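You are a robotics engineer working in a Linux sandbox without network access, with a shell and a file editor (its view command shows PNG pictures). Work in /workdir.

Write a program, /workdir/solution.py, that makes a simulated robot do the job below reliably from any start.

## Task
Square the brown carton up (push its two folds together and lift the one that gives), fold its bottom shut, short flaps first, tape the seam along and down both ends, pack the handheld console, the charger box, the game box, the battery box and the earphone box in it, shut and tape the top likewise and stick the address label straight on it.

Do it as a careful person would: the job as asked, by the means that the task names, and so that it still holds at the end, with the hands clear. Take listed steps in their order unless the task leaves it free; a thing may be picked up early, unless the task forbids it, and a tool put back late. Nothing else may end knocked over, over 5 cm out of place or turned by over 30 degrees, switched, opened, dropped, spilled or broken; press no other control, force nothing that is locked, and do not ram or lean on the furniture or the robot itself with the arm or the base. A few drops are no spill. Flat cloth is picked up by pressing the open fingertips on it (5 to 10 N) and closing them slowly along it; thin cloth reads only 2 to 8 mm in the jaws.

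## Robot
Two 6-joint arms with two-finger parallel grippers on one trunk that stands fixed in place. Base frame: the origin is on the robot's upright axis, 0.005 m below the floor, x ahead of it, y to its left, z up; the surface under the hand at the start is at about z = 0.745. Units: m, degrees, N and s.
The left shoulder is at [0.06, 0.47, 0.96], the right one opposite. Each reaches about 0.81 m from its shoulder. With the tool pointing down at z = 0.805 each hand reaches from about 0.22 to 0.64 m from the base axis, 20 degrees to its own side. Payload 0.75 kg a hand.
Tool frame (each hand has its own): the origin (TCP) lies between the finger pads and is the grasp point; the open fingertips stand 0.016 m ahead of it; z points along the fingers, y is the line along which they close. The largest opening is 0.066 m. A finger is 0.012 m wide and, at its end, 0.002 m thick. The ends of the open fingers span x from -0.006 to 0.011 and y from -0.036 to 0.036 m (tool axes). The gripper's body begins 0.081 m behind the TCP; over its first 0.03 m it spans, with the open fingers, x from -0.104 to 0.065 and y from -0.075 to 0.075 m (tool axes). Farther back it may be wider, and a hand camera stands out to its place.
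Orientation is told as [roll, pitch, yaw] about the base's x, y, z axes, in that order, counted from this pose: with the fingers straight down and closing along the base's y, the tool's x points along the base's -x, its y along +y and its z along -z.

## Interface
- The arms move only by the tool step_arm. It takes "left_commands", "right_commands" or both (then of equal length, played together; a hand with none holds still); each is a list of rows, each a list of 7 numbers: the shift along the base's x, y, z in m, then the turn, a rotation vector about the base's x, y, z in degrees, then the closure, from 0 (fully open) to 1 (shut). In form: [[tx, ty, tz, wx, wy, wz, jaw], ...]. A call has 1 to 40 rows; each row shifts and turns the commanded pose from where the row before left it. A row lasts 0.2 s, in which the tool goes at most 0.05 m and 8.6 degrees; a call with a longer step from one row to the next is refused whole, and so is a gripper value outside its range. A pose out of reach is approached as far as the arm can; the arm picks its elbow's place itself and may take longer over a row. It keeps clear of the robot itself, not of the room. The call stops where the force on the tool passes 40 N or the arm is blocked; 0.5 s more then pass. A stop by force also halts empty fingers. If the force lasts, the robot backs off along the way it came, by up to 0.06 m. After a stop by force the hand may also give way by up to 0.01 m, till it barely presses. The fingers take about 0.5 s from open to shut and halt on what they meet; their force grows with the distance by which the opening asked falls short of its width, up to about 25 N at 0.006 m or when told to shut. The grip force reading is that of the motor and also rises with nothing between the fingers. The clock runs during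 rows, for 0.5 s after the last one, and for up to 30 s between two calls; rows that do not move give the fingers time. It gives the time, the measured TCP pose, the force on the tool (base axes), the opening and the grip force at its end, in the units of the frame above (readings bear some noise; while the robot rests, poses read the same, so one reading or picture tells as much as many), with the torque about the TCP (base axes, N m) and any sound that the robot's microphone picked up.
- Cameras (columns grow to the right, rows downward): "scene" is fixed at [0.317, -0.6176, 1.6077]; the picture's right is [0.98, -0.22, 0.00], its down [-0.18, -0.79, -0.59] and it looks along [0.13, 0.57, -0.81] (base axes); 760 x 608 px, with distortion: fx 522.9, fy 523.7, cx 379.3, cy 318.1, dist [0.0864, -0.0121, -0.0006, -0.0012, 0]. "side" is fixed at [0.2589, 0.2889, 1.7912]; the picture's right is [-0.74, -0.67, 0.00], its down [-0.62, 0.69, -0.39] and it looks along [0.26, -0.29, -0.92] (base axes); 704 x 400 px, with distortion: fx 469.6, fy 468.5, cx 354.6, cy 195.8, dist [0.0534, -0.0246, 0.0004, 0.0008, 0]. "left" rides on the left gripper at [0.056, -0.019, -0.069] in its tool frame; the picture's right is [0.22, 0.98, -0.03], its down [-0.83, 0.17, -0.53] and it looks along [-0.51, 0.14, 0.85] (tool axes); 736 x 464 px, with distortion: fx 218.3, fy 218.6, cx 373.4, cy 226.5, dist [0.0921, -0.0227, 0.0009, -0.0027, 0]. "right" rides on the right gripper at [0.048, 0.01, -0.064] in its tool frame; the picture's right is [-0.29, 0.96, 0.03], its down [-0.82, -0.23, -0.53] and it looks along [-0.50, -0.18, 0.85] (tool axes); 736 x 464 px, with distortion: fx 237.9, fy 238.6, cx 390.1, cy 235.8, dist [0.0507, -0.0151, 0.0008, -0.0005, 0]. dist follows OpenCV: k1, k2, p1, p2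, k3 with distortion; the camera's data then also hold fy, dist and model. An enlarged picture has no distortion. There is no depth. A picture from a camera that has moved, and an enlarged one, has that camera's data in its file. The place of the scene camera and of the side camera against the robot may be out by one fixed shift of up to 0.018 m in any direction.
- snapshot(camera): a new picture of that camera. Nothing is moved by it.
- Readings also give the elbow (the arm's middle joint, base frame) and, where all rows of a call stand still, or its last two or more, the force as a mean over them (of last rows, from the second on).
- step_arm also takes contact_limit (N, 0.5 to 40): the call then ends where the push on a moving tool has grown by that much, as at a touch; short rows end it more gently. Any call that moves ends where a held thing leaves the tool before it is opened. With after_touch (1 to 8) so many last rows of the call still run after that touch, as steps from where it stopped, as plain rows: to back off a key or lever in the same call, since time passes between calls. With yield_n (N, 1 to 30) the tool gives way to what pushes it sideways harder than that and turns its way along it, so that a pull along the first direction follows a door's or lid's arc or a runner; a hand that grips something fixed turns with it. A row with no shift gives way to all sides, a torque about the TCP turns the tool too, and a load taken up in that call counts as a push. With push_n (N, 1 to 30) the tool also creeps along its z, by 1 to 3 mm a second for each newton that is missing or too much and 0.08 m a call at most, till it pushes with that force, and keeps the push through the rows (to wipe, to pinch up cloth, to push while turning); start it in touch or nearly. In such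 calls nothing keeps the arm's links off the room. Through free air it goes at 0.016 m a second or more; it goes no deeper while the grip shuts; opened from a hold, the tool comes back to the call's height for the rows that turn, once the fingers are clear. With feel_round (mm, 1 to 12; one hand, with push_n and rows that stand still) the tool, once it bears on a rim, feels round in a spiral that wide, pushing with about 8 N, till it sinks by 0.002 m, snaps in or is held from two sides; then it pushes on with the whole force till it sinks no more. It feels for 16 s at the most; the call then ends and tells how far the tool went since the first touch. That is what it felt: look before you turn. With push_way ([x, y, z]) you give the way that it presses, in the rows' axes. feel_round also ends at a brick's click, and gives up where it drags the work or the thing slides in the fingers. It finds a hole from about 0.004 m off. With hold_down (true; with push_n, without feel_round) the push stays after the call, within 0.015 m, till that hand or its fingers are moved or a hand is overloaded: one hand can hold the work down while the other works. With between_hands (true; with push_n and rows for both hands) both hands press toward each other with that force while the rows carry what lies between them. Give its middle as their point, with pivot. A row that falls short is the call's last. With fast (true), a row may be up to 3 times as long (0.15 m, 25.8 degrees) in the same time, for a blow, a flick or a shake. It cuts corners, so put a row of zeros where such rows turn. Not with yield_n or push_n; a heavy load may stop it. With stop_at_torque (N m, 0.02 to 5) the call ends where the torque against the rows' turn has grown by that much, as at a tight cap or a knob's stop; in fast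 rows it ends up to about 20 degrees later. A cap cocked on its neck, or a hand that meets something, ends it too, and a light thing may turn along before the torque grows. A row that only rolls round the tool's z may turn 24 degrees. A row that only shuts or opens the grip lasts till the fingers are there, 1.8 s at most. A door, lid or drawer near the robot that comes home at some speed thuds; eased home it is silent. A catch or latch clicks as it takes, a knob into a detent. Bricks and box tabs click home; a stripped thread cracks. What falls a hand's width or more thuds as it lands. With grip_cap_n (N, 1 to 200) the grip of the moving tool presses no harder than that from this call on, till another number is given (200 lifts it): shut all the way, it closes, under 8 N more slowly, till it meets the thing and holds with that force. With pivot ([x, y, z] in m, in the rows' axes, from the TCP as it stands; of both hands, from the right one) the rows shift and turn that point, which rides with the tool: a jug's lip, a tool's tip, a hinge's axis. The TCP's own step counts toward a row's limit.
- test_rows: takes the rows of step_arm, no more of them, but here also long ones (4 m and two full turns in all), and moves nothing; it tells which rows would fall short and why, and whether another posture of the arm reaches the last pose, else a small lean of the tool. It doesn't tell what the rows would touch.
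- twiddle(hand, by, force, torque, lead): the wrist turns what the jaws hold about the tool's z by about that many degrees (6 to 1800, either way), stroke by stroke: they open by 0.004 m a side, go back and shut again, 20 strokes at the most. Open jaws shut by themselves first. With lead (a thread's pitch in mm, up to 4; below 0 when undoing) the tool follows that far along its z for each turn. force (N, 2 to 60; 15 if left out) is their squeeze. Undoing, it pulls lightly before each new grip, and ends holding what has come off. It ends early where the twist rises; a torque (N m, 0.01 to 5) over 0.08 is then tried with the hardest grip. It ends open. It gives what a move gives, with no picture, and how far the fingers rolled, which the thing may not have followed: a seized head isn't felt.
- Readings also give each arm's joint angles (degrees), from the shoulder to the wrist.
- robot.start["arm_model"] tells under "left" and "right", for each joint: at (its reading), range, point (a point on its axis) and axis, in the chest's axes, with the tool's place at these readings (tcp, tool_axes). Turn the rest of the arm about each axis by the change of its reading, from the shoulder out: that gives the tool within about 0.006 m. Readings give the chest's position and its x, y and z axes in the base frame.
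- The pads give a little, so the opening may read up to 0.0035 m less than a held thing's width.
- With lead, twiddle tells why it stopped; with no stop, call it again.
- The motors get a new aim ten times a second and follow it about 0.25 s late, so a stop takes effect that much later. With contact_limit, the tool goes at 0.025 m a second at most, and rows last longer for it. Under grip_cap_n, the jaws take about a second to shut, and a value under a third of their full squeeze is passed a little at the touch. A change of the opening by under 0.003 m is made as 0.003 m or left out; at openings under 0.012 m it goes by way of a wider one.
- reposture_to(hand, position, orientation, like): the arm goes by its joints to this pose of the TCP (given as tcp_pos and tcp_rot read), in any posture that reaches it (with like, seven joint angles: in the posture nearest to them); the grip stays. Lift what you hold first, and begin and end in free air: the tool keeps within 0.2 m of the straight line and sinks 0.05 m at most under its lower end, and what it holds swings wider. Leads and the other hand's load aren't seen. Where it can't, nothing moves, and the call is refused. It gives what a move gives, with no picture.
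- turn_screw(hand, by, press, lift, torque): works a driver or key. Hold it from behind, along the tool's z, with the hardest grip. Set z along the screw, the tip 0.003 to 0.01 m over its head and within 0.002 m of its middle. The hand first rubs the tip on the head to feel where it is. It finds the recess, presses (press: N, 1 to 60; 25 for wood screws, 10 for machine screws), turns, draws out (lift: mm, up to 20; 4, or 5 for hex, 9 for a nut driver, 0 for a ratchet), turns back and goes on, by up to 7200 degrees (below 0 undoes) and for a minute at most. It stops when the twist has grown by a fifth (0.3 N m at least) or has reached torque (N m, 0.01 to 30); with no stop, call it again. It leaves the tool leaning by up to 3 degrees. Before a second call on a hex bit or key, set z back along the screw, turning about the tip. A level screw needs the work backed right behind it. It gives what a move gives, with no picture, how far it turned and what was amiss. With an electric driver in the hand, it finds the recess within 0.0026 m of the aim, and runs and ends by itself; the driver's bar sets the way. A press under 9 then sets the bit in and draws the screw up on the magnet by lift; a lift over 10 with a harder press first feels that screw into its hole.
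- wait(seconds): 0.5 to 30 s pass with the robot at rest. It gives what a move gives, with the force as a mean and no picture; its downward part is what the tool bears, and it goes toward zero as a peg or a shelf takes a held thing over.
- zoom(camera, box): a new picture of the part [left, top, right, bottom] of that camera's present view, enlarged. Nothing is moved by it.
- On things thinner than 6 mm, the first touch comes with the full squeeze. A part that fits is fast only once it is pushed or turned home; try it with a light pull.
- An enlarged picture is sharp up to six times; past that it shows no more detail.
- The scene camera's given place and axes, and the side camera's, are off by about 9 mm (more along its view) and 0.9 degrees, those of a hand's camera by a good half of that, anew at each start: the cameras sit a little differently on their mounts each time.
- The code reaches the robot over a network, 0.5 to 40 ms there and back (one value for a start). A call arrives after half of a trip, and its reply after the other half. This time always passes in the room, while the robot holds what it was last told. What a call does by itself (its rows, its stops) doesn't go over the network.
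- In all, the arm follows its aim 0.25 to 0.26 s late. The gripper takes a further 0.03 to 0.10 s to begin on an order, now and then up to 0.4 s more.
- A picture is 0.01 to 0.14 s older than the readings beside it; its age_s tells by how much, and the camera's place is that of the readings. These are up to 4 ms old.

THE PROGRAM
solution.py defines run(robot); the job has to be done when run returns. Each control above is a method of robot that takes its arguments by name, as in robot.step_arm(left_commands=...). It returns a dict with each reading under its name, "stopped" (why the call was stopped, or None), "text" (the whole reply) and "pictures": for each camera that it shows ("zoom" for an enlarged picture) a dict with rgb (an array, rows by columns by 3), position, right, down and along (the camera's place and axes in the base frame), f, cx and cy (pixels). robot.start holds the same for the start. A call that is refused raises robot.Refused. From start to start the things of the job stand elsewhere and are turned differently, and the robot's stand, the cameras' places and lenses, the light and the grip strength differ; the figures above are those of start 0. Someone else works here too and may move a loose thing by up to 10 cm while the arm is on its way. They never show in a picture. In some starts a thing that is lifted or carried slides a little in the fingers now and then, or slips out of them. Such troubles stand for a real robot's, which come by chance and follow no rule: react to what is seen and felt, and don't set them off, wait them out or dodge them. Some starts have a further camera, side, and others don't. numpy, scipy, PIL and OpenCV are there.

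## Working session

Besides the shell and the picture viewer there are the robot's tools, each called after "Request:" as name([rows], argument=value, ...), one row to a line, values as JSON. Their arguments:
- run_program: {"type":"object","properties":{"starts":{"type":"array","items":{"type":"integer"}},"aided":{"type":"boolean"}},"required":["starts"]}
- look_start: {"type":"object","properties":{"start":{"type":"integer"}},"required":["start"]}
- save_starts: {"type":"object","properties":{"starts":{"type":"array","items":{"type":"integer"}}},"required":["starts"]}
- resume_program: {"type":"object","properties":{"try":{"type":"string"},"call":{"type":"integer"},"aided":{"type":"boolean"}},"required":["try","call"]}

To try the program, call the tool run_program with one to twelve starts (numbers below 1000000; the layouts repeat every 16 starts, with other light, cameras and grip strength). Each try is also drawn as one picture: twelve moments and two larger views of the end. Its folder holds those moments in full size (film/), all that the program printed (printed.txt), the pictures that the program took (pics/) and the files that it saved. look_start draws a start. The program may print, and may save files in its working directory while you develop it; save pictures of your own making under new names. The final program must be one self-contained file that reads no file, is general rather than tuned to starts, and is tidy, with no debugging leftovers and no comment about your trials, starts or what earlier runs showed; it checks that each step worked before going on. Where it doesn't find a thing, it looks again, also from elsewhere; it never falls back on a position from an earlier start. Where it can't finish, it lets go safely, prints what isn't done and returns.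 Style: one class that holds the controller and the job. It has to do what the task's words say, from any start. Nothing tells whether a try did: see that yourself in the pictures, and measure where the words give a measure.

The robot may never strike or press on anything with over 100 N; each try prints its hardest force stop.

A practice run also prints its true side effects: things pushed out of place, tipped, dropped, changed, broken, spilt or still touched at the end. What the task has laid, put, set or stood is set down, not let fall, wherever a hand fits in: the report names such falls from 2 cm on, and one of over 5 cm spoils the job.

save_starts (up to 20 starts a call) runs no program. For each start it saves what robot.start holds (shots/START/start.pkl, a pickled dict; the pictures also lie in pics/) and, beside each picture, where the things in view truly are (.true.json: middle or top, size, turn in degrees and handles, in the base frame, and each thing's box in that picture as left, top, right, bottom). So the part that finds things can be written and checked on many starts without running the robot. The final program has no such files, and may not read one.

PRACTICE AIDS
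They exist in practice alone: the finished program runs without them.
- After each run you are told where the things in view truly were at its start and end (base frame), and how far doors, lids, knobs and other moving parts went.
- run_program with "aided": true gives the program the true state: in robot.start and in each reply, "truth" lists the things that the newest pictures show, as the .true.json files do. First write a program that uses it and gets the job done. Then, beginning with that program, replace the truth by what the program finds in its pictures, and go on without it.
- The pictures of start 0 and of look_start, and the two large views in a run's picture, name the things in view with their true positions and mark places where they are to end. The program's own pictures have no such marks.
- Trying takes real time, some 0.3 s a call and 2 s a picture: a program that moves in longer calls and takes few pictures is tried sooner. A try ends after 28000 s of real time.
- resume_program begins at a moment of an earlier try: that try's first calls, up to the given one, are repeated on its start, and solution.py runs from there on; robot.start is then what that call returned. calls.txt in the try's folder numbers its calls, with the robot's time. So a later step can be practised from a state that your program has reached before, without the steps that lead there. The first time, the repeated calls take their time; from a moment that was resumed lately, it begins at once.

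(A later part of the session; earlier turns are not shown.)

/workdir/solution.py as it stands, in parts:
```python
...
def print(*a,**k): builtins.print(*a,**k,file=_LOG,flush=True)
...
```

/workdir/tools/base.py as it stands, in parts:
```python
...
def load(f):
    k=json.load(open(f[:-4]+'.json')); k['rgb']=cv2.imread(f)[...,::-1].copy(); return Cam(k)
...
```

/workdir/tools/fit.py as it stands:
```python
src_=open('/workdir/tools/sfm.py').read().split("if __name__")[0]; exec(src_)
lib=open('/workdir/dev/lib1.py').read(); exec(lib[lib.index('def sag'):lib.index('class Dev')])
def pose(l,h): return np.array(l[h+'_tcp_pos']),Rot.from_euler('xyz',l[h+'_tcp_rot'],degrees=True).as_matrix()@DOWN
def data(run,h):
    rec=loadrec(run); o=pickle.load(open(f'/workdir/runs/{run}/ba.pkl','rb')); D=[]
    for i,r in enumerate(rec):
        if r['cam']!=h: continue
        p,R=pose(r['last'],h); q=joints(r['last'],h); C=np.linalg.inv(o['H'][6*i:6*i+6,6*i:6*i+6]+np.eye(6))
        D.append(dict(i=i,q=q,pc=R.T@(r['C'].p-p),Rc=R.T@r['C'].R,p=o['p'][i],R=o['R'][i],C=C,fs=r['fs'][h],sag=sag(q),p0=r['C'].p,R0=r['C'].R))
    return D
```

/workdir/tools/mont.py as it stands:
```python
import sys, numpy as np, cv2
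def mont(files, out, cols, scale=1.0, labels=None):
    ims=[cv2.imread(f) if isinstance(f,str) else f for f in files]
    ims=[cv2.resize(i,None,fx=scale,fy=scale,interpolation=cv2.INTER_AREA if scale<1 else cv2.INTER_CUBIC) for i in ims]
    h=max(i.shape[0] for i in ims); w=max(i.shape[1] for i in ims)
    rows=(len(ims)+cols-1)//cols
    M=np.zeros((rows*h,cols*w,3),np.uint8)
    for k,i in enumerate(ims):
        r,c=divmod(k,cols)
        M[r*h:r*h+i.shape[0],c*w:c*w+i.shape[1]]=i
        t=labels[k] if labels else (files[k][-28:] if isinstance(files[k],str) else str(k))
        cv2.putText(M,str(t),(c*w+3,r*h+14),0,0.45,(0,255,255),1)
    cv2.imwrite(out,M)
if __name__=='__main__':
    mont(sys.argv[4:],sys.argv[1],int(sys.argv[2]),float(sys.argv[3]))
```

View /workdir/tmp/m.png

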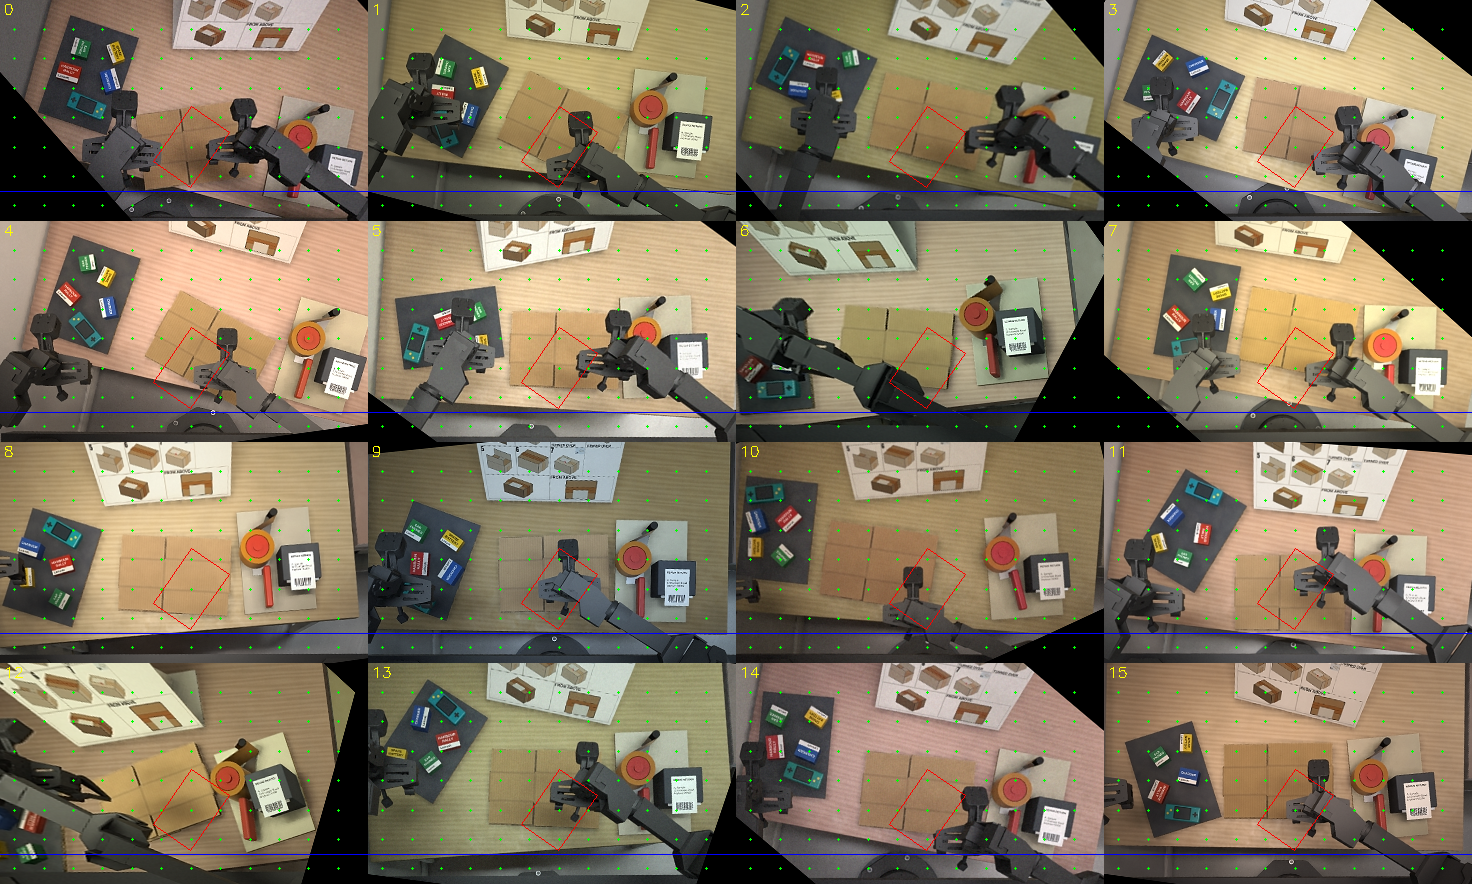

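```bash
cd /workdir; for f in 4 11 13 15 19 20; do echo "# e$f"; cat dev/e$f.py; done; for r in 011 019 020 025; do echo "## $r"; sed -n '/^def run/,$p' runs/${r}_start9/solution.py | head -3 | cut -c1-150; done; cat runs/011_start9/log.txt | cut -c1-170 | head -60
```

```text
# e4
def run(robot):
    d=Dev(robot,'011_start9/a')
    C,u,f=frame(d); L=C-0.117*u+.002*Z; H=C+0.11*u
    for ang,F in ((8,24),(12,16),(20,12),(30,9),(45,8),(60,8),(75,8),(90,8)):
        c=H+.15*cs(u,Z,ang); dg=unit(c-L); sh=u*.11*(1-np.cos(np.radians(ang)))
        RL=aim(cs(-Z,u,max(12,ang-42)),f); RR=aim(cs(-Z,-u,-8),-f)
        d.go(left=tip(L+sh+.003*Z*ang/90,RL)+(F*dg,),right=tip(c+sh+.007*u-.006*Z,RR)+(-F*dg,),v=.008); print(ang,wall(d),d.T['brown carton']['tilt'],d.last['left_wrist_force'],d.last['right_wrist_force'])
        if ang in (45,90): d.zoom('scene',H+.05*Z,0.25); d.show()
    d.save('a')
    d.snap('left'); d.snap('right')
    for k in range(3):
        d.go(right=(d.des['right'][0]+0.03*u,None,None,0),left=(None,None,None,0),v=0.01); d.angles()
    d.call('wait',seconds=5); d.angles()
    d.zoom('scene',H,0.25)
# e11
def run(robot):
    d=Dev(robot,'012_start9/a')
    d.go(right=(d.des['right'][0]+[0,-.09,0],None,None,0),left=(None,None,None,0),v=0.015)
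    C,u,f=frame(d); H=C+.11*u; RL=aim(cs(-Z,f,48),-u); P=C-.113*f+.03*u; RR=aim(cs(-Z,-u,12),-f)
    pt=lambda ang:tip(H+.135*cs(u,Z,ang)+.006*cs(u,Z,ang-90),RR)
    fly(d,left=[(d.des['left'][0]+.12*Z,d.des['left'][1]),tip(P-.05*f+.12*Z,RL),tip(P-.03*f+.025*Z,RL)],right=[tip(H+.14*u+.14*Z,RR)]); d.show(); d.settle('left','right'); d.show(); d.go(right=tip(H+.135*u+.082*Z,RR))
    d.go(left=[tip(P+.015*Z,RL),tip(P+.002*Z,RL)+(-8*Z,)],v=.01); d.show('','left'); d.angles(); d.save('a')
    def to(a0,a1):
        d.go(right=[pt(a) for a in np.linspace(a0,a1,int(abs(a1-a0)/5)+1)[1:]],v=.02); print('cmd',a1,'wall',wall(d),d.T['brown carton']['centre'],d.T['brown carton']['yaw'],d.T['brown carton']['tilt'],d.last['right_wrist_force'])
    d.go(right=[tip(H+.085*u+.115*Z,RR),pt(80)],v=.015); a0=80
    for a1 in (90,110,130,150,165):
        to(a0,a1); d.zoom('scene',H+.05*Z,.25)
        for back in (15,30,45,60):
            if a1-back>=60: to(a1-back+15,a1-back); a0=a1-back
    d.go(right=(d.des['right'][0]+.05*Z+.05*u,None)); d.angles(); d.call('wait',seconds=10); d.angles(); d.save('b')
# e13
def run(robot):
    d=Dev(robot,'020_start9/b')
    C,u,f=frame(d); p,R=d.des['left']; P=np.array(d.T['brown carton back bottom flap']['centre'])-.012*f; RL=aim(cs(f,u,25),Z)
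    d.go(left=[(p+.02*Z,R,None,0),(p+.03*Z-.04*f,R),(p+.1*Z-.06*f,R)],right=(d.des['right'][0]+[-.05,-.2,.08],None))
    fly(d,left=tip(P-.06*f,RL,.3)); d.settle('left'); d.show('','left'); d.snap('left')
    d.go(left=tip(P,RL),v=.015); d.go(left=[(None,None,1)]*4); d.show('','left'); d.angles(); d.zoom('scene',P,.3); d.save('a')
    E=C+.125*f; 
    for a,h in ((15,0),(40,0),(65,.01),(90,.05)):
        d.go(left=tip(E+rot(u,-a)@(P-E)-a/90*.26*f+h*Z+a/90*.05*Y,rot(u,-a)@RL),v=.015); d.angles(a); d.zoom('scene',C+.1*Z,.3)
    Q=np.array([.43,.075,d.z0+.225])
    d.go(left=tip(Q+.05*Z,Ry(-25)@DOWN),v=.015); d.angles(); d.show('','left'); d.zoom('scene',C+.1*Z,.3)
    d.go(left=tip(Q,Ry(-25)@DOWN),v=.008); d.angles(); d.show('','left')
    d.go(left=[(None,None,0)]*3+[tip(Q+.05*Z,Ry(-25)@DOWN)]); d.angles(); d.zoom('scene',C+.1*Z,.3); d.snap('side'); parts(d); d.save('b')
# e15
def run(robot):
    d=Dev(robot,'022_start9/a')
    C,u,f=frame(d); p,RL=d.des['left'];  P=p+.016*RL[:,2]; E=C+.125*f
    d.go(left=[tip(E+rot(u,-a)@(P-E)-a/90*.26*f+h*Z+a/90*.05*Y,rot(u,-a)@RL) for a,h in ((15,0),(40,0),(65,.01),(90,.03))],v=.02)
    R=Rz(-12)@rot(u,-92)@RL; Q=np.array([.485,.04,d.z0+.225])
    d.go(left=[tip(Q+.03*Z,R)],v=.02); d.go(left=tip(Q,R),v=.01); d.go(left=[(None,None,0)]*3+[tip(Q+.045*Z+.03*Y,R)]); d.angles(); d.snap('side')
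    A,B=[np.array(d.T['brown carton %s bottom flap'%n]['pivot']) for n in('left','right')]; e=unit(B-A); print(A,B)
    N=lambda a,**k:dict(left=across(A,e,a,**k),right=across(B,-e,a,**k))
    fly(d,left=[tip(Q+.06*Z+.2*Y,R),N(-25)['left']],right=N(-25)['right']); d.settle('left','right'); d.show(); d.save('a'); a0=-10
    def test(L,a0):
      for a1 in L:
        d.go(**seq([N(a) for a in np.linspace(a0,a1,int(abs(a1-a0)/10)+1)])); a0=a1; d.angles(a1); print(d.last['left_wrist_force'],d.last['right_wrist_force'])
        if a1>=90: d.zoom('scene',(A+B)/2,.25); d.show()
    test((20,-10,45,0,70,10,95,20),-10)
    d.call('wait',seconds=10); d.angles(); d.save('b')
    N=lambda a,**k:dict(left=along('left',A,e,a,**k),right=along('right',B,-e,a,**k))
    fly(d,**N(0,r=.08)); fly(d,**N(20)); test((110,30,135,30),20)
    d.call('wait',seconds=10); d.angles(); d.save('c')
# e19
def run(robot):
    d=Dev(robot,'025_start9/c')
    A,B=[np.array(d.T['brown carton %s bottom flap'%n]['pivot']) for n in('left','right')]; e=unit(B-A); print(A,B)
    def al(h,H,e,a):
        p,R,j=along(h,H,e,a,tau=np.interp(a,[90,150],[25,12])); return tip(p+.016*R[:,2]+.02*X,rot(Y,-15)@R,1)
    N=lambda a,**k:dict(left=al('left',A,e,a),right=al('right',B,-e,a))
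    def arc(a0,a1): ok=d.go(**seq([N(a) for a in np.linspace(a0,a1,int(abs(a1-a0)/10)+1)])); d.angles(a1); print(d.last['left_wrist_force'],d.last['right_wrist_force']); return ok
    arc(30,120); arc(120,135); arc(135,150); d.zoom('scene',(A+B)/2,.2); d.call('wait',seconds=5); arc(150,20)
    t=d.T['brown carton back bottom flap']; e=unit(t['axis']); e=e*np.sign(-e[1]); Q=np.r_[t['centre'][:2],d.z0+.225]; R=aim(cs(-Z,e,28),np.cross(Z,e))
    fly(d,left=[(d.des['left'][0]+[0,.05,.06],d.des['left'][1]),tip(Q+.05*Z,R,.3)],right=(d.des['right'][0]+[0,-.15,.05],d.des['right'][1])); d.settle('left')
    d.go(left=[tip(Q,R)]+[(None,None,1)]*4+[tip(Q+.02*Z,R)],v=.015); d.angles()
    Q=np.array([.41,.06,d.z0+.225]); R=Rot.from_euler('x',-2,degrees=True).as_matrix()@aim(cs(-Z,X,28),Y)
    d.go(left=tip(Q+.02*Z,R)); d.go(left=[tip(Q,R)]+[(None,None,0)]*3+[tip(Q+.045*Z,R)],v=.012); d.snap('side'); d.angles()
    A,B=[np.array(d.T['brown carton %s bottom flap'%n]['pivot']) for n in('back','front')]; e=unit(B-A); print(A,B)
    N=lambda a,**k:dict(left=across(A,e,a,r=.055,**k),right=across(B,-e,a,r=.055,**k))
    fly(d,left=[tip(Q+.06*Z+.1*Y,R),N(-25)['left']],right=N(-25)['right']); d.settle('left','right'); d.save('a'); a0=-10
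    for a1 in (10,20,35,50,70,90):
        if not arc(a0,a1): break
        a0=a1
        if a1 in(20,50,90): d.zoom('scene',(A+B)/2,.2)
    else:
        d.call('wait',seconds=5); d.show(); arc(90,20); d.save('b')
# e20
def run(robot):
    d=Dev(robot,'029_start9/b'); M,e,l=box(d); W=M-.03*Z
    fly(d,**walls(W+.06*Z,l,.11)); d.go(**walls(W,l,.095)); d.angles(); d.go(**walls(W,l,.0785,6),v=.01); d.angles(); d.show()
    M=np.r_[.41,-.015,M[2]]; e=Rz(-38)@X; l=np.cross(Z,e); W=M-.03*Z
    d.go(**seq([walls(W,Rz(a)@l,.0785,6) for a in (30,20,10,0)]),w=4); d.angles(); d.show(); d.go(**walls(W,l,.095)); d.go(left=tip(W+.095*l+.1*Z-.03*e,aim(-Z+.3*e-.1*l,e)),right=walls(W+.1*Z,l,.1)['right']); d.angles(); M,e,l=box(d); print(M,e)
    R=aim(cs(-Z,e,40),l); Q=M-.05*e
    G=np.array([.45,-.258,.777]); a=Rz(-1)@X; b=np.cross(Z,a); RG=aim(cs(-Z,a,35),-b); P=G-.034*a-.017*b-.008*Z
    fly(d,left=tip(Q+.08*Z,R),right=[tip(P+.2*Z,RG,.5),tip(P-.06*RG[:,2],RG)]); d.settle('left','right')
    d.go(left=[tip(Q+.03*Z,R),tip(Q+.002*Z,R)+(-14*Z,)],right=tip(P,RG),v=.012); d.angles(); d.show(); d.snap('side'); gun(d)
    d.go(right=[(None,None,1)]*4); gun(d); p,R=d.pose('right'); d.held=(R.T@(G-p),R.T@np.c_[a,b,Z])
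    d.go(right=[(p+.02*Z,None,None,5*Z),(p+.2*Z,None)],v=.02); d.snap('side'); gun(d); d.show('','right'); d.save('a')
    fly(d,right=[gunpose(d,M+.155*e+.02*Z,-e,-20),gunpose(d,M+.145*e-.045*Z,-e,-40)]); d.settle('right'); d.show(); d.zoom('side',M+.1*e,.2); d.zoom('scene',M+.1*e,.2); gun(d); d.snap('left'); d.snap('right'); d.save('b')
## 011
def run(robot):
    d=Dev(robot,'010_start9/a')
    for tl,tr in ((12,-8),(0,0),(20,20),(-8,12)):
## 019
def run(robot):
    d=Dev(robot,'012_start9/a')
    d.go(right=(d.des['right'][0]+[0,-.09,0],None,None,0),left=(None,None,None,0),v=0.015)
## 020
def run(robot):
    d=Dev(robot,'012_start9/a')
    d.go(right=(d.des['right'][0]+[0,-.09,0],None,None,0),left=(None,None,None,0),v=0.015)
## 025
def run(robot):
    d=Dev(robot,'022_start9/a')
    C,u,f=frame(d); p,RL=d.des['left'];  P=p+.016*RL[:,2]; E=C+.125*f
 l [0.45  0.236 0.743] err [ 2.5 -1.2  1.8] [ 0.2 -0.2  1.6] F [-6 21  6] w 0.066 q [-26  36 100 -16  39  73] dq [ 3.  -0.9  0.9  1.6 -0.1 -1.2]
 r [ 0.456 -0.142  0.744] err [1.8 5.2 1.6] [ 0.2 -0.5 -1.9] F [ -5 -24   4] w 0.066 q [ 42  51  68  -7  66 -44] dq [-3.1 -0.5  1.2 -1.3  0.5  1.4]
12 -8 0.006 2.3 0 [-2.6, 25.1, 0.9] [-1.9, -24.7, -2.8]
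12 -8 0.012 2.6 0 [-3.0, 25.5, -2.1] [1.1, -23.3, -4.7]
12 -8 0.016 4.8 0 [-3.4, 29.3, -2.7] [3.9, -25.2, -4.3]
SAVED a call 20 t 27.5
```

```bash
cd /workdir; for r in 010 011; do echo "## $r"; sed -n '/^def run/,$p' runs/${r}_start9/solution.py; done; for r in 012 020 025; do echo "## $r"; cat runs/${r}_start9/log.txt | cut -c1-170 | head -40; done; python3 - <<'E'
import json,glob
T={t['name']:t for f in glob.glob('shots/8/pics/*.true.json') for t in json.load(open(f))['things']}
for n,t in T.items(): print({k:v for k,v in t.items() if k not in('box','boxes','pixels')})
E
```

```text
## 010
def run(robot):
    d=Dev(robot); d.z0=d.T['brown carton']['foot_top_z'][0]
    C,u,f=frame(d); RL=aim(cs(-Z,u,10),f); RR=aim(cs(-Z,-u,10),-f)
    G=np.array([.45,-.258,.79])
    d.go(right=campose(d,'right',G+[.13,-.01,.2],G+[.13,-.01,0],up=-Y)); d.settle('right'); d.snap('right'); hzoom(d,'right',G+[.13,-.01,0],.05)
    d.go(right=campose(d,'right',G+[0,-.01,.25],G+[0,-.01,0],up=-Y)); d.settle('right'); hzoom(d,'right',G+[0,-.01,0],.13)
    d.go(left=tip(C-0.05*u+0.15*Z,RL),right=tip(C+0.19*u+0.15*Z,RR))
    d.go(left=tip(C-0.05*u+0.05*Z,RL),right=tip(C+0.19*u+0.05*Z,RR)); d.settle('left','right')
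    d.go(left=tip(C-0.05*u+0.008*Z,RL),right=tip(C+0.19*u+0.008*Z,RR),v=.015)
    d.go(left=tip(C-0.09*u+0.008*Z,RL),right=tip(C+0.15*u+0.008*Z,RR),v=.01); d.angles('drag')
    d.go(left=tip(C-0.09*u+0.04*Z,RL),right=tip(C+0.15*u+0.04*Z,RR),v=.02)
    d.save('a')
    C,u,f=frame(d); Lf=C-0.11*u; H=C+0.11*u; Rf=C+0.26*u
    L=campose(d,'left',Lf-.14*f-.02*u+.032*Z,Lf-.05*f+.032*Z); R=campose(d,'right',Rf-.16*f+.01*u+.035*Z,Rf-.05*f-.03*u+.035*Z)
    d.go(left=[(L[0]+.08*Z,L[1]),L],right=[(R[0]+.08*Z,R[1]),R]); d.settle('left','right'); d.show()
    hzoom(d,'left',Lf-.06*f+.005*Z,.02); hzoom(d,'right',Rf-.06*f+.005*Z,.025); d.snap('left'); d.snap('right')
## 011
def run(robot):
    d=Dev(robot,'010_start9/a')
    for tl,tr in ((12,-8),(0,0),(20,20),(-8,12)):
        C,u,f=frame(d); Lf=C-0.11*u; H=C+0.11*u; Rf=C+0.26*u
        RL=aim(cs(-Z,u,tl),f); RR=aim(cs(-Z,-u,tr),-f)
        d.go(left=tip(Lf-0.015*u+.02*Z,RL),right=tip(Rf+0.015*u+.02*Z,RR),v=0.02); d.settle('left','right')
        L=Lf-0.007*u+(.001)*Z; R=Rf+0.007*u+(.002)*Z
        d.go(left=tip(L-.006*u,RL),right=tip(R+.006*u,RR),v=0.01)
        d.go(left=[tip(L,RL),tip(L,RL)+(22*u-4*Z,)],right=[tip(R,RR),tip(R,RR)+(-22*u-3*Z,)],v=0.005); d.show()
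        for s,F in ((.006,26),(.012,30),(.016,34),(.02,38),(.024,42)):
            ok=d.go(right=tip(R+s*Z,RR)+(-F*u-3*Z,),left=tip(L+s/10*Z,RL)+(F*u-F/5*Z,),v=0.003); print(tl,tr,s,wall(d),d.T['brown carton']['tilt'],d.last['left_wrist_force'],d.last['right_wrist_force'])
            if not ok or wall(d)>3 or d.last['left_wrist_force'][1]<8: break
        if wall(d)>3:
            d.save('a'); d.zoom('scene',H,0.25); return
        d.go(left=tip(L-.006*u,RL)+(0,),right=tip(R+.006*u+.005*Z,RR)+(0,),v=0.01)
## 012
8 7.5 0 [8.1, 15.7, -5.5] [-9.1, -32.3, 4.6]
12 9.3 0 [-1.9, 15.7, -2.6] [10.8, -4.7, -4.6]
20 11.2 2 [-7.3, 14.0, 0.5] [0.1, -11.4, -4.3]
30 11.2 6 [-8.2, 14.8, 0.3] [-0.4, -10.8, -3.2]
45 43.1 1 [-7.9, 13.3, 0.5] [0.0, -7.3, -0.5]
 l [0.446 0.21  0.747] err [2.3 0.  3.4] [-0.1 -0.3  1.1] F [-8 13  0] w 0.066 q [-29  36  98 -16  40  69] dq [ 1.3 -0.9  1.  -0.  -0.3  0. ]
 r [ 0.458 -0.131  0.839] err [ 2.4 -0.6 -0.7] [-0.1 -0.2 -0.8] F [ 0 -7  0] w 0.066 q [ 43  45  61  -6  80 -47] dq [-1.5  0.5  1.5 -0.4 -0.8  0.7]
60 61.9 2 [-5.4, 9.9, 1.6] [-3.5, -9.6, 1.4]
75 81.3 3 [1.6, 3.4, 2.6] [-7.9, -12.7, 5.0]
90 101.3 5 [-1.0, 2.2, 0.9] [-9.3, -11.8, 1.2]
 l [0.448 0.126 0.754] err [ 1.3 -6.2  8.8] [-0.5 -0.9  0.2] F [-1  2  1] w 0.066 q [-26  43 102 -82  42 131] dq [ 0.1 -1.1  0.3 -0.1 -0.6  0.1]
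 r [ 0.452 -0.094  0.885] err [-2.8  7.8  0.6] [ 0.6 -0.4  0.4] F [ -9 -12   1] w 0.066 q [ 46  48  46  -6  91 -46] dq [-0.6 -2.   1.7 -0.1 -1.5  0. ]
SAVED a call 30 t 37.3
 backT=0 backW=96 leftB=0 leftT=0 leftW=83 rightB=0 rightT=0 rightW=83 ([0.45, 0.013, 0.748], -88.0, 3)
 backT=0 backW=110 leftB=0 leftT=0 leftW=69 rightB=0 rightT=0 rightW=69 ([0.452, 0.013, 0.748], -87.0, 2)
 backB=0 backT=0 backW=139 leftB=0 leftT=0 leftW=40 rightW=40 ([0.453, 0.012, 0.742], -88.0, 0)
 backB=0 backT=0 backW=139 leftB=0 leftT=0 leftW=40 rightW=40 ([0.453, 0.012, 0.742], -88.0, 0)
## 020
 l [ 0.306 -0.023  0.768] err [-2.6 -3.3  3.1] [ 0.2 -0.2  0.6] F [-2  9  4] w 0.066 q [ -80   51   78   58   60 -117] dq [-0.6 -0.7 -0.7 -0.7  1.1  0.5]
 r [ 0.456 -0.237  0.877] err [ 0.9  0.1 -2.9] [-0.3  0.4  0.1] F [ 8  4 -2] w 0.066 q [ 25  22  92  12  61 -71] dq [-0.2  1.3 -0.2  0.6  0.  -0.5]
 l [ 0.309 -0.018  0.76 ] err [ 0.2  1.2 -5. ] [ 0.1  0.1 -0. ] F [  1 -10  -5] w 0.066 q [ -80   52   79   59   58 -118] dq [-0.5  1.7 -1.5 -0.6  0.8  0.1]
 r [ 0.456 -0.237  0.88 ] err [ 0.6 -0.4  0.4] [-0.2 -0.1  0.1] F [ 8  4 -1] w 0.066 q [ 25  22  93  12  61 -71] dq [-0.2  1.4 -0.2  0.4  0.2 -0.5]
 l [ 0.344 -0.02   0.748] err [ 5.5 -0.3  6.2] [-1.6 -0.8  0. ] F [-1  6 16] w 0.066 q [ -76   54   77   63   55 -119] dq [-0.1 -2.7 -0.1  1.4  0.3 -1.4]
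 backB=0 backW=140 frontB=0 leftB=0 rightB=0 rightT=0 rightW=39 ([0.451, 0.013, 0.742], -89.0, 0)
SAVED a call 35 t 51.2
cmd 90 wall 87.1 [0.449, 0.02, 0.742] -86.0 0 [-7.1, -6.8, 7.2]
cmd 75 wall 73.0 [0.449, 0.02, 0.742] -86.0 0 [8.4, 2.2, 5.8]
cmd 60 wall 59.4 [0.449, 0.02, 0.742] -86.0 0 [9.1, 1.9, 4.3]
cmd 110 wall 107.1 [0.449, 0.02, 0.742] -86.0 0 [-9.0, -10.3, -0.4]
cmd 95 wall 94.1 [0.449, 0.02, 0.742] -86.0 0 [9.8, 7.9, -0.4]
cmd 80 wall 94.0 [0.449, 0.02, 0.742] -86.0 0 [8.6, 7.1, -0.8]
cmd 65 wall 94.0 [0.449, 0.02, 0.742] -86.0 0 [8.3, 6.3, -2.4]
cmd 130 wall 127.0 [0.449, 0.02, 0.742] -86.0 0 [-10.9, -12.5, 0.3]
cmd 115 wall 113.2 [0.449, 0.02, 0.742] -86.0 0 [10.8, 10.7, 0.5]
cmd 100 wall 97.5 [0.449, 0.02, 0.742] -86.0 0 [9.6, 8.1, -0.9]
cmd 85 wall 95.1 [0.449, 0.02, 0.742] -86.0 0 [9.1, 8.3, -1.0]
cmd 70 wall 95.1 [0.449, 0.02, 0.742] -86.0 0 [8.9, 6.6, -1.1]
cmd 150 wall 135.0 [0.455, 0.036, 0.742] -83.0 0 [-9.6, -20.6, 16.5]
cmd 135 wall 131.2 [0.455, 0.036, 0.742] -83.0 0 [12.8, 12.9, 0.6]
cmd 120 wall 114.3 [0.455, 0.036, 0.742] -83.0 0 [12.1, 11.3, -0.3]
cmd 105 wall 97.7 [0.455, 0.036, 0.742] -83.0 0 [10.6, 8.7, -1.4]
cmd 90 wall 84.0 [0.455, 0.036, 0.742] -83.0 0 [10.7, 7.7, -0.2]
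cmd 165 wall 135.0 [0.465, 0.065, 0.742] -78.0 0 [-9.6, -21.7, 28.9]
cmd 150 wall 135.0 [0.465, 0.066, 0.744] -78.0 2 [12.1, 11.8, 2.9]
cmd 135 wall 120.5 [0.466, 0.066, 0.742] -78.0 0 [12.5, 11.9, -0.6]
cmd 120 wall 102.5 [0.466, 0.066, 0.742] -78.0 0 [10.5, 11.1, -1.1]
cmd 105 wall 89.3 [0.466, 0.066, 0.742] -78.0 0 [10.2, 9.1, -0.4]
 backB=1 backW=91 frontB=0 leftB=0 leftW=88 rightB=0 rightT=0 rightW=88 ([0.466, 0.066, 0.742], -78.0, 0)
 backB=1 backW=91 frontB=0 leftB=0 leftW=88 rightB=0 rightT=0 rightW=88 ([0.466, 0.066, 0.742], -78.0, 0)
SAVED b call 65 t 99.1
## 025
 backB=-1 backW=93 frontB=0 leftB=0 leftW=87 rightB=0 rightW=87 ([0.329, 0.05, 0.867], -92.0, 90)
[0.409 0.156 0.913] [ 0.402 -0.068  0.913]
 l [0.41  0.186 0.963] err [ 0.3  1.  -0.6] [-0.3  0.2  0.5] F [ 8 -2 -2] w 0.066 q [-15  12 113 -71  63 116] dq [-0.4  1.1 -0.3 -0.4 -0.2  0.7]
 r [ 0.402 -0.096  0.963] err [ 0.6  1.4 -0.2] [0.4 0.2 0. ] F [-6 -2  0] w 0.066 q [  29   15  109   77   50 -110] dq [-0.2 -0.4  1.   0.9  0.4 -2. ]
SAVED a call 79 t 122.6
20 backB=-1 backW=93 frontB=0 leftB=16 leftW=86 rightB=15 rightT=0 rightW=86 ([0.332, 0.053, 0.867], -89.0, 90)
[-6.4, 7.3, 1.1] [-6.4, -10.1, 1.5]
-10 backB=-1 backW=94 frontB=0 leftB=3 leftW=86 rightB=3 rightT=0 rightW=86 ([0.332, 0.055, 0.867], -89.0, 90)
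[9.1, -2.8, -2.7] [7.6, 5.3, -2.1]
45 backB=-1 backW=94 frontB=0 leftB=39 leftW=85 rightB=43 rightT=0 rightW=85 ([0.333, 0.056, 0.867], -88.0, 90)
[-7.3, 9.6, 2.6] [-5.9, -9.6, 3.2]
0 backB=-1 backW=94 frontB=0 leftB=17 leftW=85 rightB=18 rightT=0 rightW=85 ([0.331, 0.055, 0.867], -89.0, 90)
[7.9, -3.6, -1.4] [7.8, 5.2, -2.0]
70 backB=-2 backW=93 frontB=-1 leftB=68 leftW=86 rightB=71 rightT=0 rightW=86 ([0.334, 0.056, 0.867], -88.0, 90)
[-6.5, 8.8, 4.2] [-6.7, -12.2, 5.3]
10 backB=-1 backW=93 frontB=-1 leftB=32 leftW=86 rightB=34 rightT=0 rightW=86 ([0.332, 0.056, 0.867], -88.0, 90)
[7.0, -3.6, -1.3] [6.1, 6.6, -3.1]
95 backB=-1 backW=92 frontB=-1 leftB=89 leftW=87 rightB=101 rightT=0 rightW=87 ([0.333, 0.06, 0.867], -88.0, 90)
[1.2, -0.1, 6.1] [3.1, 0.9, 6.3]
 l [0.407 0.098 0.919] err [-0.5  0.6  5.9] [-0.7  0.   0.6] F [1 0 6] w 0.066 q [-28  22 108 -81  52 120] dq [-0.  -1.5 -0.3 -0.5  0.1 -0.1]
 r [ 0.407 -0.009  0.924] err [ 3.1  1.  10.5] [ 1.4 -0.  -0.5] F [3 1 6] w 0.0658 q [  39   27   98   85   42 -112] dq [-0.5 -1.4 -0.1  1.5  1.  -1.3]
20 backB=-1 backW=92 frontB=-1 leftB=45 leftW=87 rightB=51 rightT=0 rightW=87 ([0.332, 0.06, 0.867], -88.0, 90)
[7.2, -4.1, -2.0] [7.0, 5.5, -2.6]
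 backB=-1 backW=92 frontB=-1 leftB=45 leftW=87 rightB=51 rightT=0 rightW=87 ([0.332, 0.06, 0.867], -88.0, 90)
SAVED b call 89 t 148.1
110 backB=-1 backW=92 frontB=-1 leftB=103 leftW=87 rightB=111 rightT=0 rightW=87 ([0.334, 0.057, 0.867], -89.0, 90)
[1.2, -0.6, 5.9] [1.0, 0.7, 7.9]
 l [0.409 0.104 0.902] err [1.7 0.6 5.5] [-0.4 -0.6  0.3] F [ 1 -1  6] w 0.0 q [-38  22  91 -25  53 -24] dq [-0.3 -1.3 -0.8  0.3 -0.  -0.4]
 r [ 0.407 -0.014  0.906] err [3.4 1.1 9.6] [ 1.3 -1.  -0.5] F [1 1 8] w 0.0 q [47 32 75 20 54 40] dq [-0.1 -2.2  0.9  0.5 -1.6 -0.8]
30 backB=-1 backW=92 frontB=-1 leftB=52 leftW=87 rightB=57 rightT=0 rightW=87 ([0.333, 0.057, 0.867], -89.0, 90)
[7.5, -5.4, -0.2] [7.8, 8.1, 0.3]
135 backB=-1 backW=92 frontB=-1 leftB=124 leftW=87 rightB=131 rightT=0 rightW=87 ([0.333, 0.056, 0.867], -89.0, 90)
[3.7, -4.4, 11.5] [9.3, 12.0, 5.1]
 l [0.409 0.113 0.882] err [ 1.3 -2.8  6.3] [-0.8 -1.3 -0.4] F [ 4 -4 12] w 0.0 q [-37  23  95 -27  50 -19] dq [-0.7 -1.4 -0.7  0.1 -0.6  0.5]
 r [ 0.407 -0.02   0.89 ] err [ 3.3  7.3 14.1] [ 2.1 -1.2 -0.8] F [ 9 12  5] w 0.0 q [46 31 79 22 50 37] dq [ 0.4 -0.1  0.   1.  -1.6 -0.4]
30 backB=-1 backW=92 frontB=-1 leftB=64 leftW=87 rightB=69 rightT=0 rightW=87 ([0.333, 0.055, 0.867], -89.0, 90)
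[7.4, -6.1, 1.0] [7.9, 8.1, 0.7]
 backB=-1 backW=92 frontB=-1 leftB=64 leftW=87 rightB=69 rightT=0 rightW=87 ([0.333, 0.055, 0.867], -89.0, 90)
SAVED c call 98 t 175.1
{'name': 'brown carton', 'centre': [0.452, 0.12, 0.748], 'size': [0.22, 0.101, 0.004], 'yaw': -93.0, 'tilt': 0, 'foot_top_z': [0.747, 0.75]}
{'name': 'handheld console', 'centre': [0.583, 0.411, 0.764], 'size': [0.122, 0.054, 0.02], 'yaw': -120.0, 'tilt': 0, 'foot_top_z': [0.755, 0.774]}
{'name': 'brown carton inside', 'top': [0.407, 0.122, 0.825], 'size': [0.208, 0.138], 'yaw': -93.0}
{'name': 'charger box', 'centre': [0.527, 0.51, 0.771], 'size': [0.064, 0.047, 0.033], 'yaw': -109.0, 'tilt': 0, 'foot_top_z': [0.755, 0.788]}
{'name': 'game box', 'centre': [0.475, 0.414, 0.763], 'size': [0.069, 0.051, 0.018], 'yaw': -74.0, 'tilt': 0, 'foot_top_z': [0.755, 0.772]}
{'name': 'battery box', 'centre': [0.435, 0.529, 0.764], 'size': [0.059, 0.039, 0.02], 'yaw': 3.0, 'tilt': 0, 'foot_top_z': [0.755, 0.774]}
{'name': 'earphone box', 'centre': [0.363, 0.417, 0.767], 'size': [0.051, 0.051, 0.026], 'yaw': -28.0, 'tilt': 0, 'foot_top_z': [0.755, 0.78]}
{'name': 'address label', 'centre': [0.435, -0.358, 0.83], 'size': [0.076, 0.114, 0.0], 'yaw': -85.0, 'tilt': 0, 'foot_top_z': [0.829, 0.83]}
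{'name': 'label feeder', 'centre': [0.461, -0.356, 0.792], 'size': [0.12, 0.118, 0.075], 'yaw': -85.0, 'tilt': 0, 'foot_top_z': [0.755, 0.83]}
{'name': 'red plug', 'centre': [0.616, -0.725, 0.752], 'size': [0.012, 0.012, 0.047], 'yaw': -18.0, 'tilt': 90, 'foot_top_z': [0.744, 0.76]}
{'name': 'black plug', 'centre': [0.647, -0.707, 0.752], 'size': [0.012, 0.012, 0.048], 'yaw': 57.0, 'tilt': 90, 'foot_top_z': [0.745, 0.759]}
{'name': 'black job board', 'centre': [0.473, 0.452, 0.751], 'size': [0.24, 0.34, 0.008], 'yaw': 73.0, 'tilt': 0, 'foot_top_z': [0.747, 0.755]}
{'name': 'cream job board', 'centre': [0.495, -0.295, 0.751], 'size': [0.24, 0.34, 0.008], 'yaw': -85.0, 'tilt': 0, 'foot_top_z': [0.747, 0.755]}
{'name': 'white plug', 'centre': [0.716, -0.669, 0.752], 'size': [0.012, 0.012, 0.047], 'yaw': 1.0, 'tilt': 90, 'foot_top_z': [0.744, 0.76]}
{'name': 'red tape gun', 'centre': [0.484, -0.235, 0.784], 'size': [0.307, 0.125, 0.058], 'yaw': 5.0, 'tilt': 0, 'foot_top_z': [0.755, 0.813], 'handles': [[0.392, -0.26, 0.784]]}
{'name': 'brown carton left bottom flap', 'centre': [0.369, 0.16, 0.755], 'handles': [[0.338, 0.138, 0.756]], 'moves': 'turns', 'axis': [-0.06, -1.0, 0.03], 'pivot': [0.407, 0.158, 0.755], 'now': 0.0, 'shut_open': [90.0, 0.0]}
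```

```bash
cd /workdir; cat tools/sfm.py tools/ba.py tmp/f1.py | cut -c1-330; cat start0/pics/000_left.json | tr -d ' \n' | cut -c1-600
```

```text
exec(open('/workdir/tools/base.py').read())
import scipy.sparse as sp
from scipy.sparse.csgraph import connected_components
from scipy.spatial import cKDTree
def loadrec(run):
    rec=pickle.load(open(f'/workdir/runs/{run}/rec.pkl','rb'))
    for r in rec:
        r['pic']['rgb']=cv2.imdecode(r['pic']['rgb'],1); r['C']=Cam(r['pic'])
    return rec
PL=[(np.array([.8,.04,.87]),-Y,-unit([.6,0,.8]),.34,.28),(np.array([.48,0,.785]),-Y,-X,.64,.28)]
def rectify(C,pl,res=.001):
    o,u,v,a,b=pl; U,V=np.meshgrid(np.arange(-a,a,res),np.arange(-b,b,res)); P=o+U[...,None]*u+V[...,None]*v; uv=C.proj(P).astype(np.float32)
    g=cv2.cvtColor(C.rgb,cv2.COLOR_RGB2GRAY); im=cv2.remap(g,uv[...,0],uv[...,1],cv2.INTER_CUBIC,borderMode=cv2.BORDER_REPLICATE)
    H,W=g.shape; ok=(uv[...,0]>6)&(uv[...,0]<W-6)&(uv[...,1]>6)&(uv[...,1]<H-6)&((P-C.p)@C.R[:,2]>.03)
    r=P-C.p; ok&=np.abs(r@np.cross(u,v))>.3*np.linalg.norm(r,axis=-1)
    return im,ok,uv
def feats(C):
    out=[]; sift=cv2.SIFT_create(700,3,.025,enable_precise_upscale=True)
    for pl in PL:
        im,ok,uv=rectify(C,pl); kp=sift.detect(im,ok.astype(np.uint8)); kp=list({k.pt:k for k in kp if k.size<25}.values())
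        for k in kp: k.angle=0
        kp,de=sift.compute(im,kp)
        if not len(kp): out.append((np.zeros((0,2)),np.zeros((0,2)),np.zeros((0,128),np.float32))); continue
        xy=np.array([k.pt for k in kp]); o,u,v,a,b=pl; P=o+(xy[:,:1]*.001-a)*u+(xy[:,1:]*.001-b)*v
        out.append((xy,C.proj(P),np.sqrt(de/de.sum(1,keepdims=True))))
    return out
def match(A,B,Ca,Cb,planar):
    if len(A[0])<8 or len(B[0])<8: return np.zeros((0,2),int)
    D=2-2*A[2]@B[2].T; D[np.linalg.norm(A[0][:,None]-B[0],axis=-1)>130]=2; j=D.argmin(1); s=np.partition(D,1,1); i=np.nonzero((s[:,0]<.6*s[:,1])&(s[:,0]<.2)&(D.argmin(0)[j]==np.arange(len(j))))[0]; j=j[i]
    if len(i)<10: return np.zeros((0,2),int)
    if planar: H,m=cv2.findHomography(A[0][i],B[0][j],cv2.RANSAC,2.)
    else:
        n=lambda C,uv:(C.ray(uv)@C.R)[:,:2]
        H,m=cv2.findEssentialMat(n(Ca,A[1][i]),n(Cb,B[1][j]),np.eye(3),cv2.RANSAC,.99,.005)
    if m is None or m.sum()<10: return np.zeros((0,2),int)
    m=m.ravel()>0; return np.c_[i[m],j[m]]
def tracks(Cs):
    F=[feats(C) for C in Cs]; obs=[]; nt=0
    for p in range(len(PL)):
        off=np.cumsum([0]+[len(f[p][0]) for f in F]); E=[]
        for a in range(len(F)):
            for b in range(a):
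                if (a*7+b*3)%3==0 or a-b<4 or a>=len(F)-10: E.append(match(F[a][p],F[b][p],Cs[a],Cs[b],p==0)+[off[a],off[b]])
        E=np.vstack(E); n,lab=connected_components(sp.coo_matrix((np.ones(len(E)),E.T),(off[-1],)*2),False)
        im=np.repeat(np.arange(len(F)),np.diff(off)); uv=np.vstack([f[p][1] for f in F]); xy=np.vstack([f[p][0] for f in F])
        for l in np.nonzero(np.bincount(lab)>=3)[0]:
            k=np.nonzero(lab==l)[0]
            if len(set(im[k]))<.9*len(k): continue
            o,u,v,a,b=PL[p]; m=np.median(xy[k],0)*.001; P=o+(m[0]-a)*u+(m[1]-b)*v
            obs+=[(im[x],nt,*uv[x],p,*P) for x in k]; nt+=1
    return np.array(obs)
if __name__=='__main__':
    for run in sys.argv[1:]:
        t=time.time(); rec=loadrec(run); obs=tracks([r['C'] for r in rec]); np.save(f'/workdir/runs/{run}/obs.npy',obs)
        print(run,len(obs),obs[:,1].max(),time.time()-t); print(np.bincount(obs[obs[:,4]==0,0].astype(int))); print(np.bincount(obs[obs[:,4]==1,0].astype(int)))
    cv2.imwrite('/workdir/tmp/m.png',np.hstack([rectify(rec[i]['C'],PL[0])[0] for i in (6,7,-4)])[::2,::2])
src_=open('/workdir/tools/sfm.py').read().split("if __name__")[0]; exec(src_)
def skew(v): return np.cross(np.eye(3),v[...,None,:])
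def ba(Cs,obs,iters=30):
    N=len(Cs); ci=obs[:,0].astype(int); pi=obs[:,1].astype(int); M=pi.max()+1
    b=np.zeros((len(obs),3)); 
    for i,C in enumerate(Cs):
        m=ci==i
        if m.any(): r=C.ray(obs[m,2:4])@C.R; b[m]=r/np.linalg.norm(r,axis=1,keepdims=True)
    p0=np.array([C.p for C in Cs]); R0=np.array([C.R for C in Cs]); p=p0.copy(); R=R0.copy(); P=np.zeros((M,3)); P[pi]=obs[:,5:8]; P0=P.copy()
    sig=np.array([max(.25/C.f[0],.0003) for C in Cs])[ci]; W0=np.tile([1/.02**2]*3+[1/.08**2]*3,N)
    for it in range(iters):
        w=np.einsum('nij,nj->ni',R[ci],b); d=P[pi]-p[ci]; L=np.linalg.norm(d,axis=1); n=d/L[:,None]; r=n-w; e=np.linalg.norm(r,axis=1)/sig
        c=max(2,60*.75**it); wt=1/(1+(e/c)**2)**2/sig**2*(2/c)**2
        A=(np.eye(3)-n[:,:,None]*n[:,None])/L[:,None,None]; B=np.concatenate([-A,skew(w)],2)
        Hp=np.tile(np.eye(3)/.1**2,(M,1,1)); gp=(P-P0)/.1**2; np.add.at(Hp,pi,wt[:,None,None]*A@A); np.add.at(gp,pi,wt[:,None]*np.einsum('nji,nj->ni',A,r))
        Hc=np.zeros((N,6,6)); gc=np.zeros((N,6)); Bt=wt[:,None,None]*B.transpose(0,2,1); np.add.at(Hc,ci,Bt@B); np.add.at(gc,ci,np.einsum('nij,nj->ni',Bt,r))
        I,J=np.meshgrid(range(6),range(3),indexing='ij'); E=sp.csr_matrix(((Bt@A).ravel(),((6*ci[:,None,None]+I).ravel(),(3*pi[:,None,None]+J).ravel())),(6*N,3*M))
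        Vi=sp.bsr_matrix((np.linalg.inv(Hp),np.arange(M),np.arange(M+1))); EV=E@Vi
        H=sp.block_diag(Hc).toarray()-(EV@E.T).toarray(); g=gc.ravel()-EV@gp.ravel()
        x=np.c_[p-p0,Rot.from_matrix(R@R0.transpose(0,2,1)).as_rotvec()].ravel()
        dx=-np.linalg.solve(H+np.diag(W0),g+W0*x); P-=(Vi@(gp.ravel()+E.T@dx)).reshape(-1,3); dx=dx.reshape(-1,6); p+=dx[:,:3]; R=Rot.from_rotvec(dx[:,3:]).as_matrix()@R
    print('median e',np.median(e),'inl',(e<3).mean())
    return dict(p=p,R=R,P=P,H=H,e=e)
if __name__=='__main__':
    for run in sys.argv[1:]:
        rec=loadrec(run); o=ba([r['C'] for r in rec],np.load(f'/workdir/runs/{run}/obs.npy')); pickle.dump(o,open(f'/workdir/runs/{run}/ba.pkl','wb'))
exec(open('/workdir/tools/fit.py').read()); np.set_printoptions(precision=2)
def gn(f,n,it=5):
    x=np.zeros(n)
    for i in range(it):
        r=f(x); J=np.array([(f(x+1e-3*e)-r)/1e-3 for e in np.eye(n)]).T; w=1/(1+(r/3)**2) if i>1 else np.ones(len(r)); H=J.T@(w[:,None]*J); x=x-np.linalg.solve(H,J.T@(w*r))
    return x,np.sum(9*np.log1p((f(x)/3)**2)),np.sqrt(np.diag(np.linalg.inv(H)))
for run in('032_start9','032_start8','032_start3'):
    DD={h:data(run,h) for h in SH}; K=36
    def res(X_,raw=False):
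      out=[]; G=rmat(X_[-4:-1]); O=np.array([.4,0,.9])
      for k,h in enumerate(SH):
        x=X_[K*k:K*k+K]; D=DD[h]; pc=np.mean([d['pc'] for d in D],0); Rc=D[0]['Rc']
        for d in D:
            p,R=fk(h,d['q']+x[:6]+x[12:18]*d['sag']+x[18:24]*d['fs']+x[24:30]*np.tanh(d['sag']/.01)); p,R=p+R@(pc+x[6:9]*1e-3),R@rmat(x[9:12])@Rc
            B=rmat(x[33:36]); p,R=SH[h]+B@(p-SH[h])+x[30:33]*1e-3,B@R
            p=O+(1+X_[-1]/100)*G@(p-O)+X_[-7:-4]*1e-3; r=np.r_[p-d['p'],np.radians(rvec(G@R@d['R'].T))]
            out.append(r if raw else np.linalg.solve(np.linalg.cholesky(d['C']*4+np.diag([.0003]*3+[.0007]*3)**2),r))
      return np.array(out)
    for name,free in (('offs',[*range(12)]),('flex',[*range(18)]),('sign',[*range(24),27]),('base',[*range(24),27,*range(30,35)])):
        free=free+[K+i for i in free]+list(range(2*K,2*K+7)); pr=np.r_[np.tile(np.r_[[3]*6,[5]*3,[.5]*3,[1]*18,[10]*3,[1]*3],2),[30]*3,[3]*3,5]
        def f(y): x=np.zeros(2*K+7); x[free]=y; return np.r_[res(x).ravel(),x/pr]
        y,c,sd=gn(f,len(free),4); x=np.zeros(2*K+7); x[free]=y; print(run,name,round(c),np.sqrt(np.median(res(x,1)**2,0))*1.48*[1e3,1e3,1e3,57,57,57],x[-7:])
        for k in(0,K):
          if name!='flex': print('    off',x[k:k+6],'eye',x[k+6:k+12],*(['flex',x[k+13:k+17],'dir',x[k+18:k+24],'sign',x[k+27].round(2)] if name=='sign' else [x[k+30:k+36]] if name=='base' else []))
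        if name=='offs':
            np.save(f'/workdir/runs/{run}/cal.npy',x)
            if run[-1]=='9': q=np.array([42,17,133,-87,23,-56.]); a,b=fk('right',q),fk('right',q+x[K:K+6]); print((b[0]+.016*b[1][:,2]-a[0]-.016*a[1][:,2])*1e3)
{"position":[0.2717,0.239,1.1618],"right":[-0.2167,0.9756,0.0373],"down":[0.835,0.1654,0.5247],"along":[0.5057,0.1449,-0.8504],"f":218.3,"cx":373.4,"cy":226.5,"fy":218.6,"dist":[0.0921,-0.0227,0.0009,-0.0027,0],"model":"radial","age_s":0.096}
```

```bash
cd /workdir; python3 tools/mont.py tmp/m.png 4 .5 $(for i in 0 2 4 6 10 12 13 14; do echo shots/$i/pics/000_left.png shots/$i/pics/000_right.png; done)
```

```text
(no output)
```

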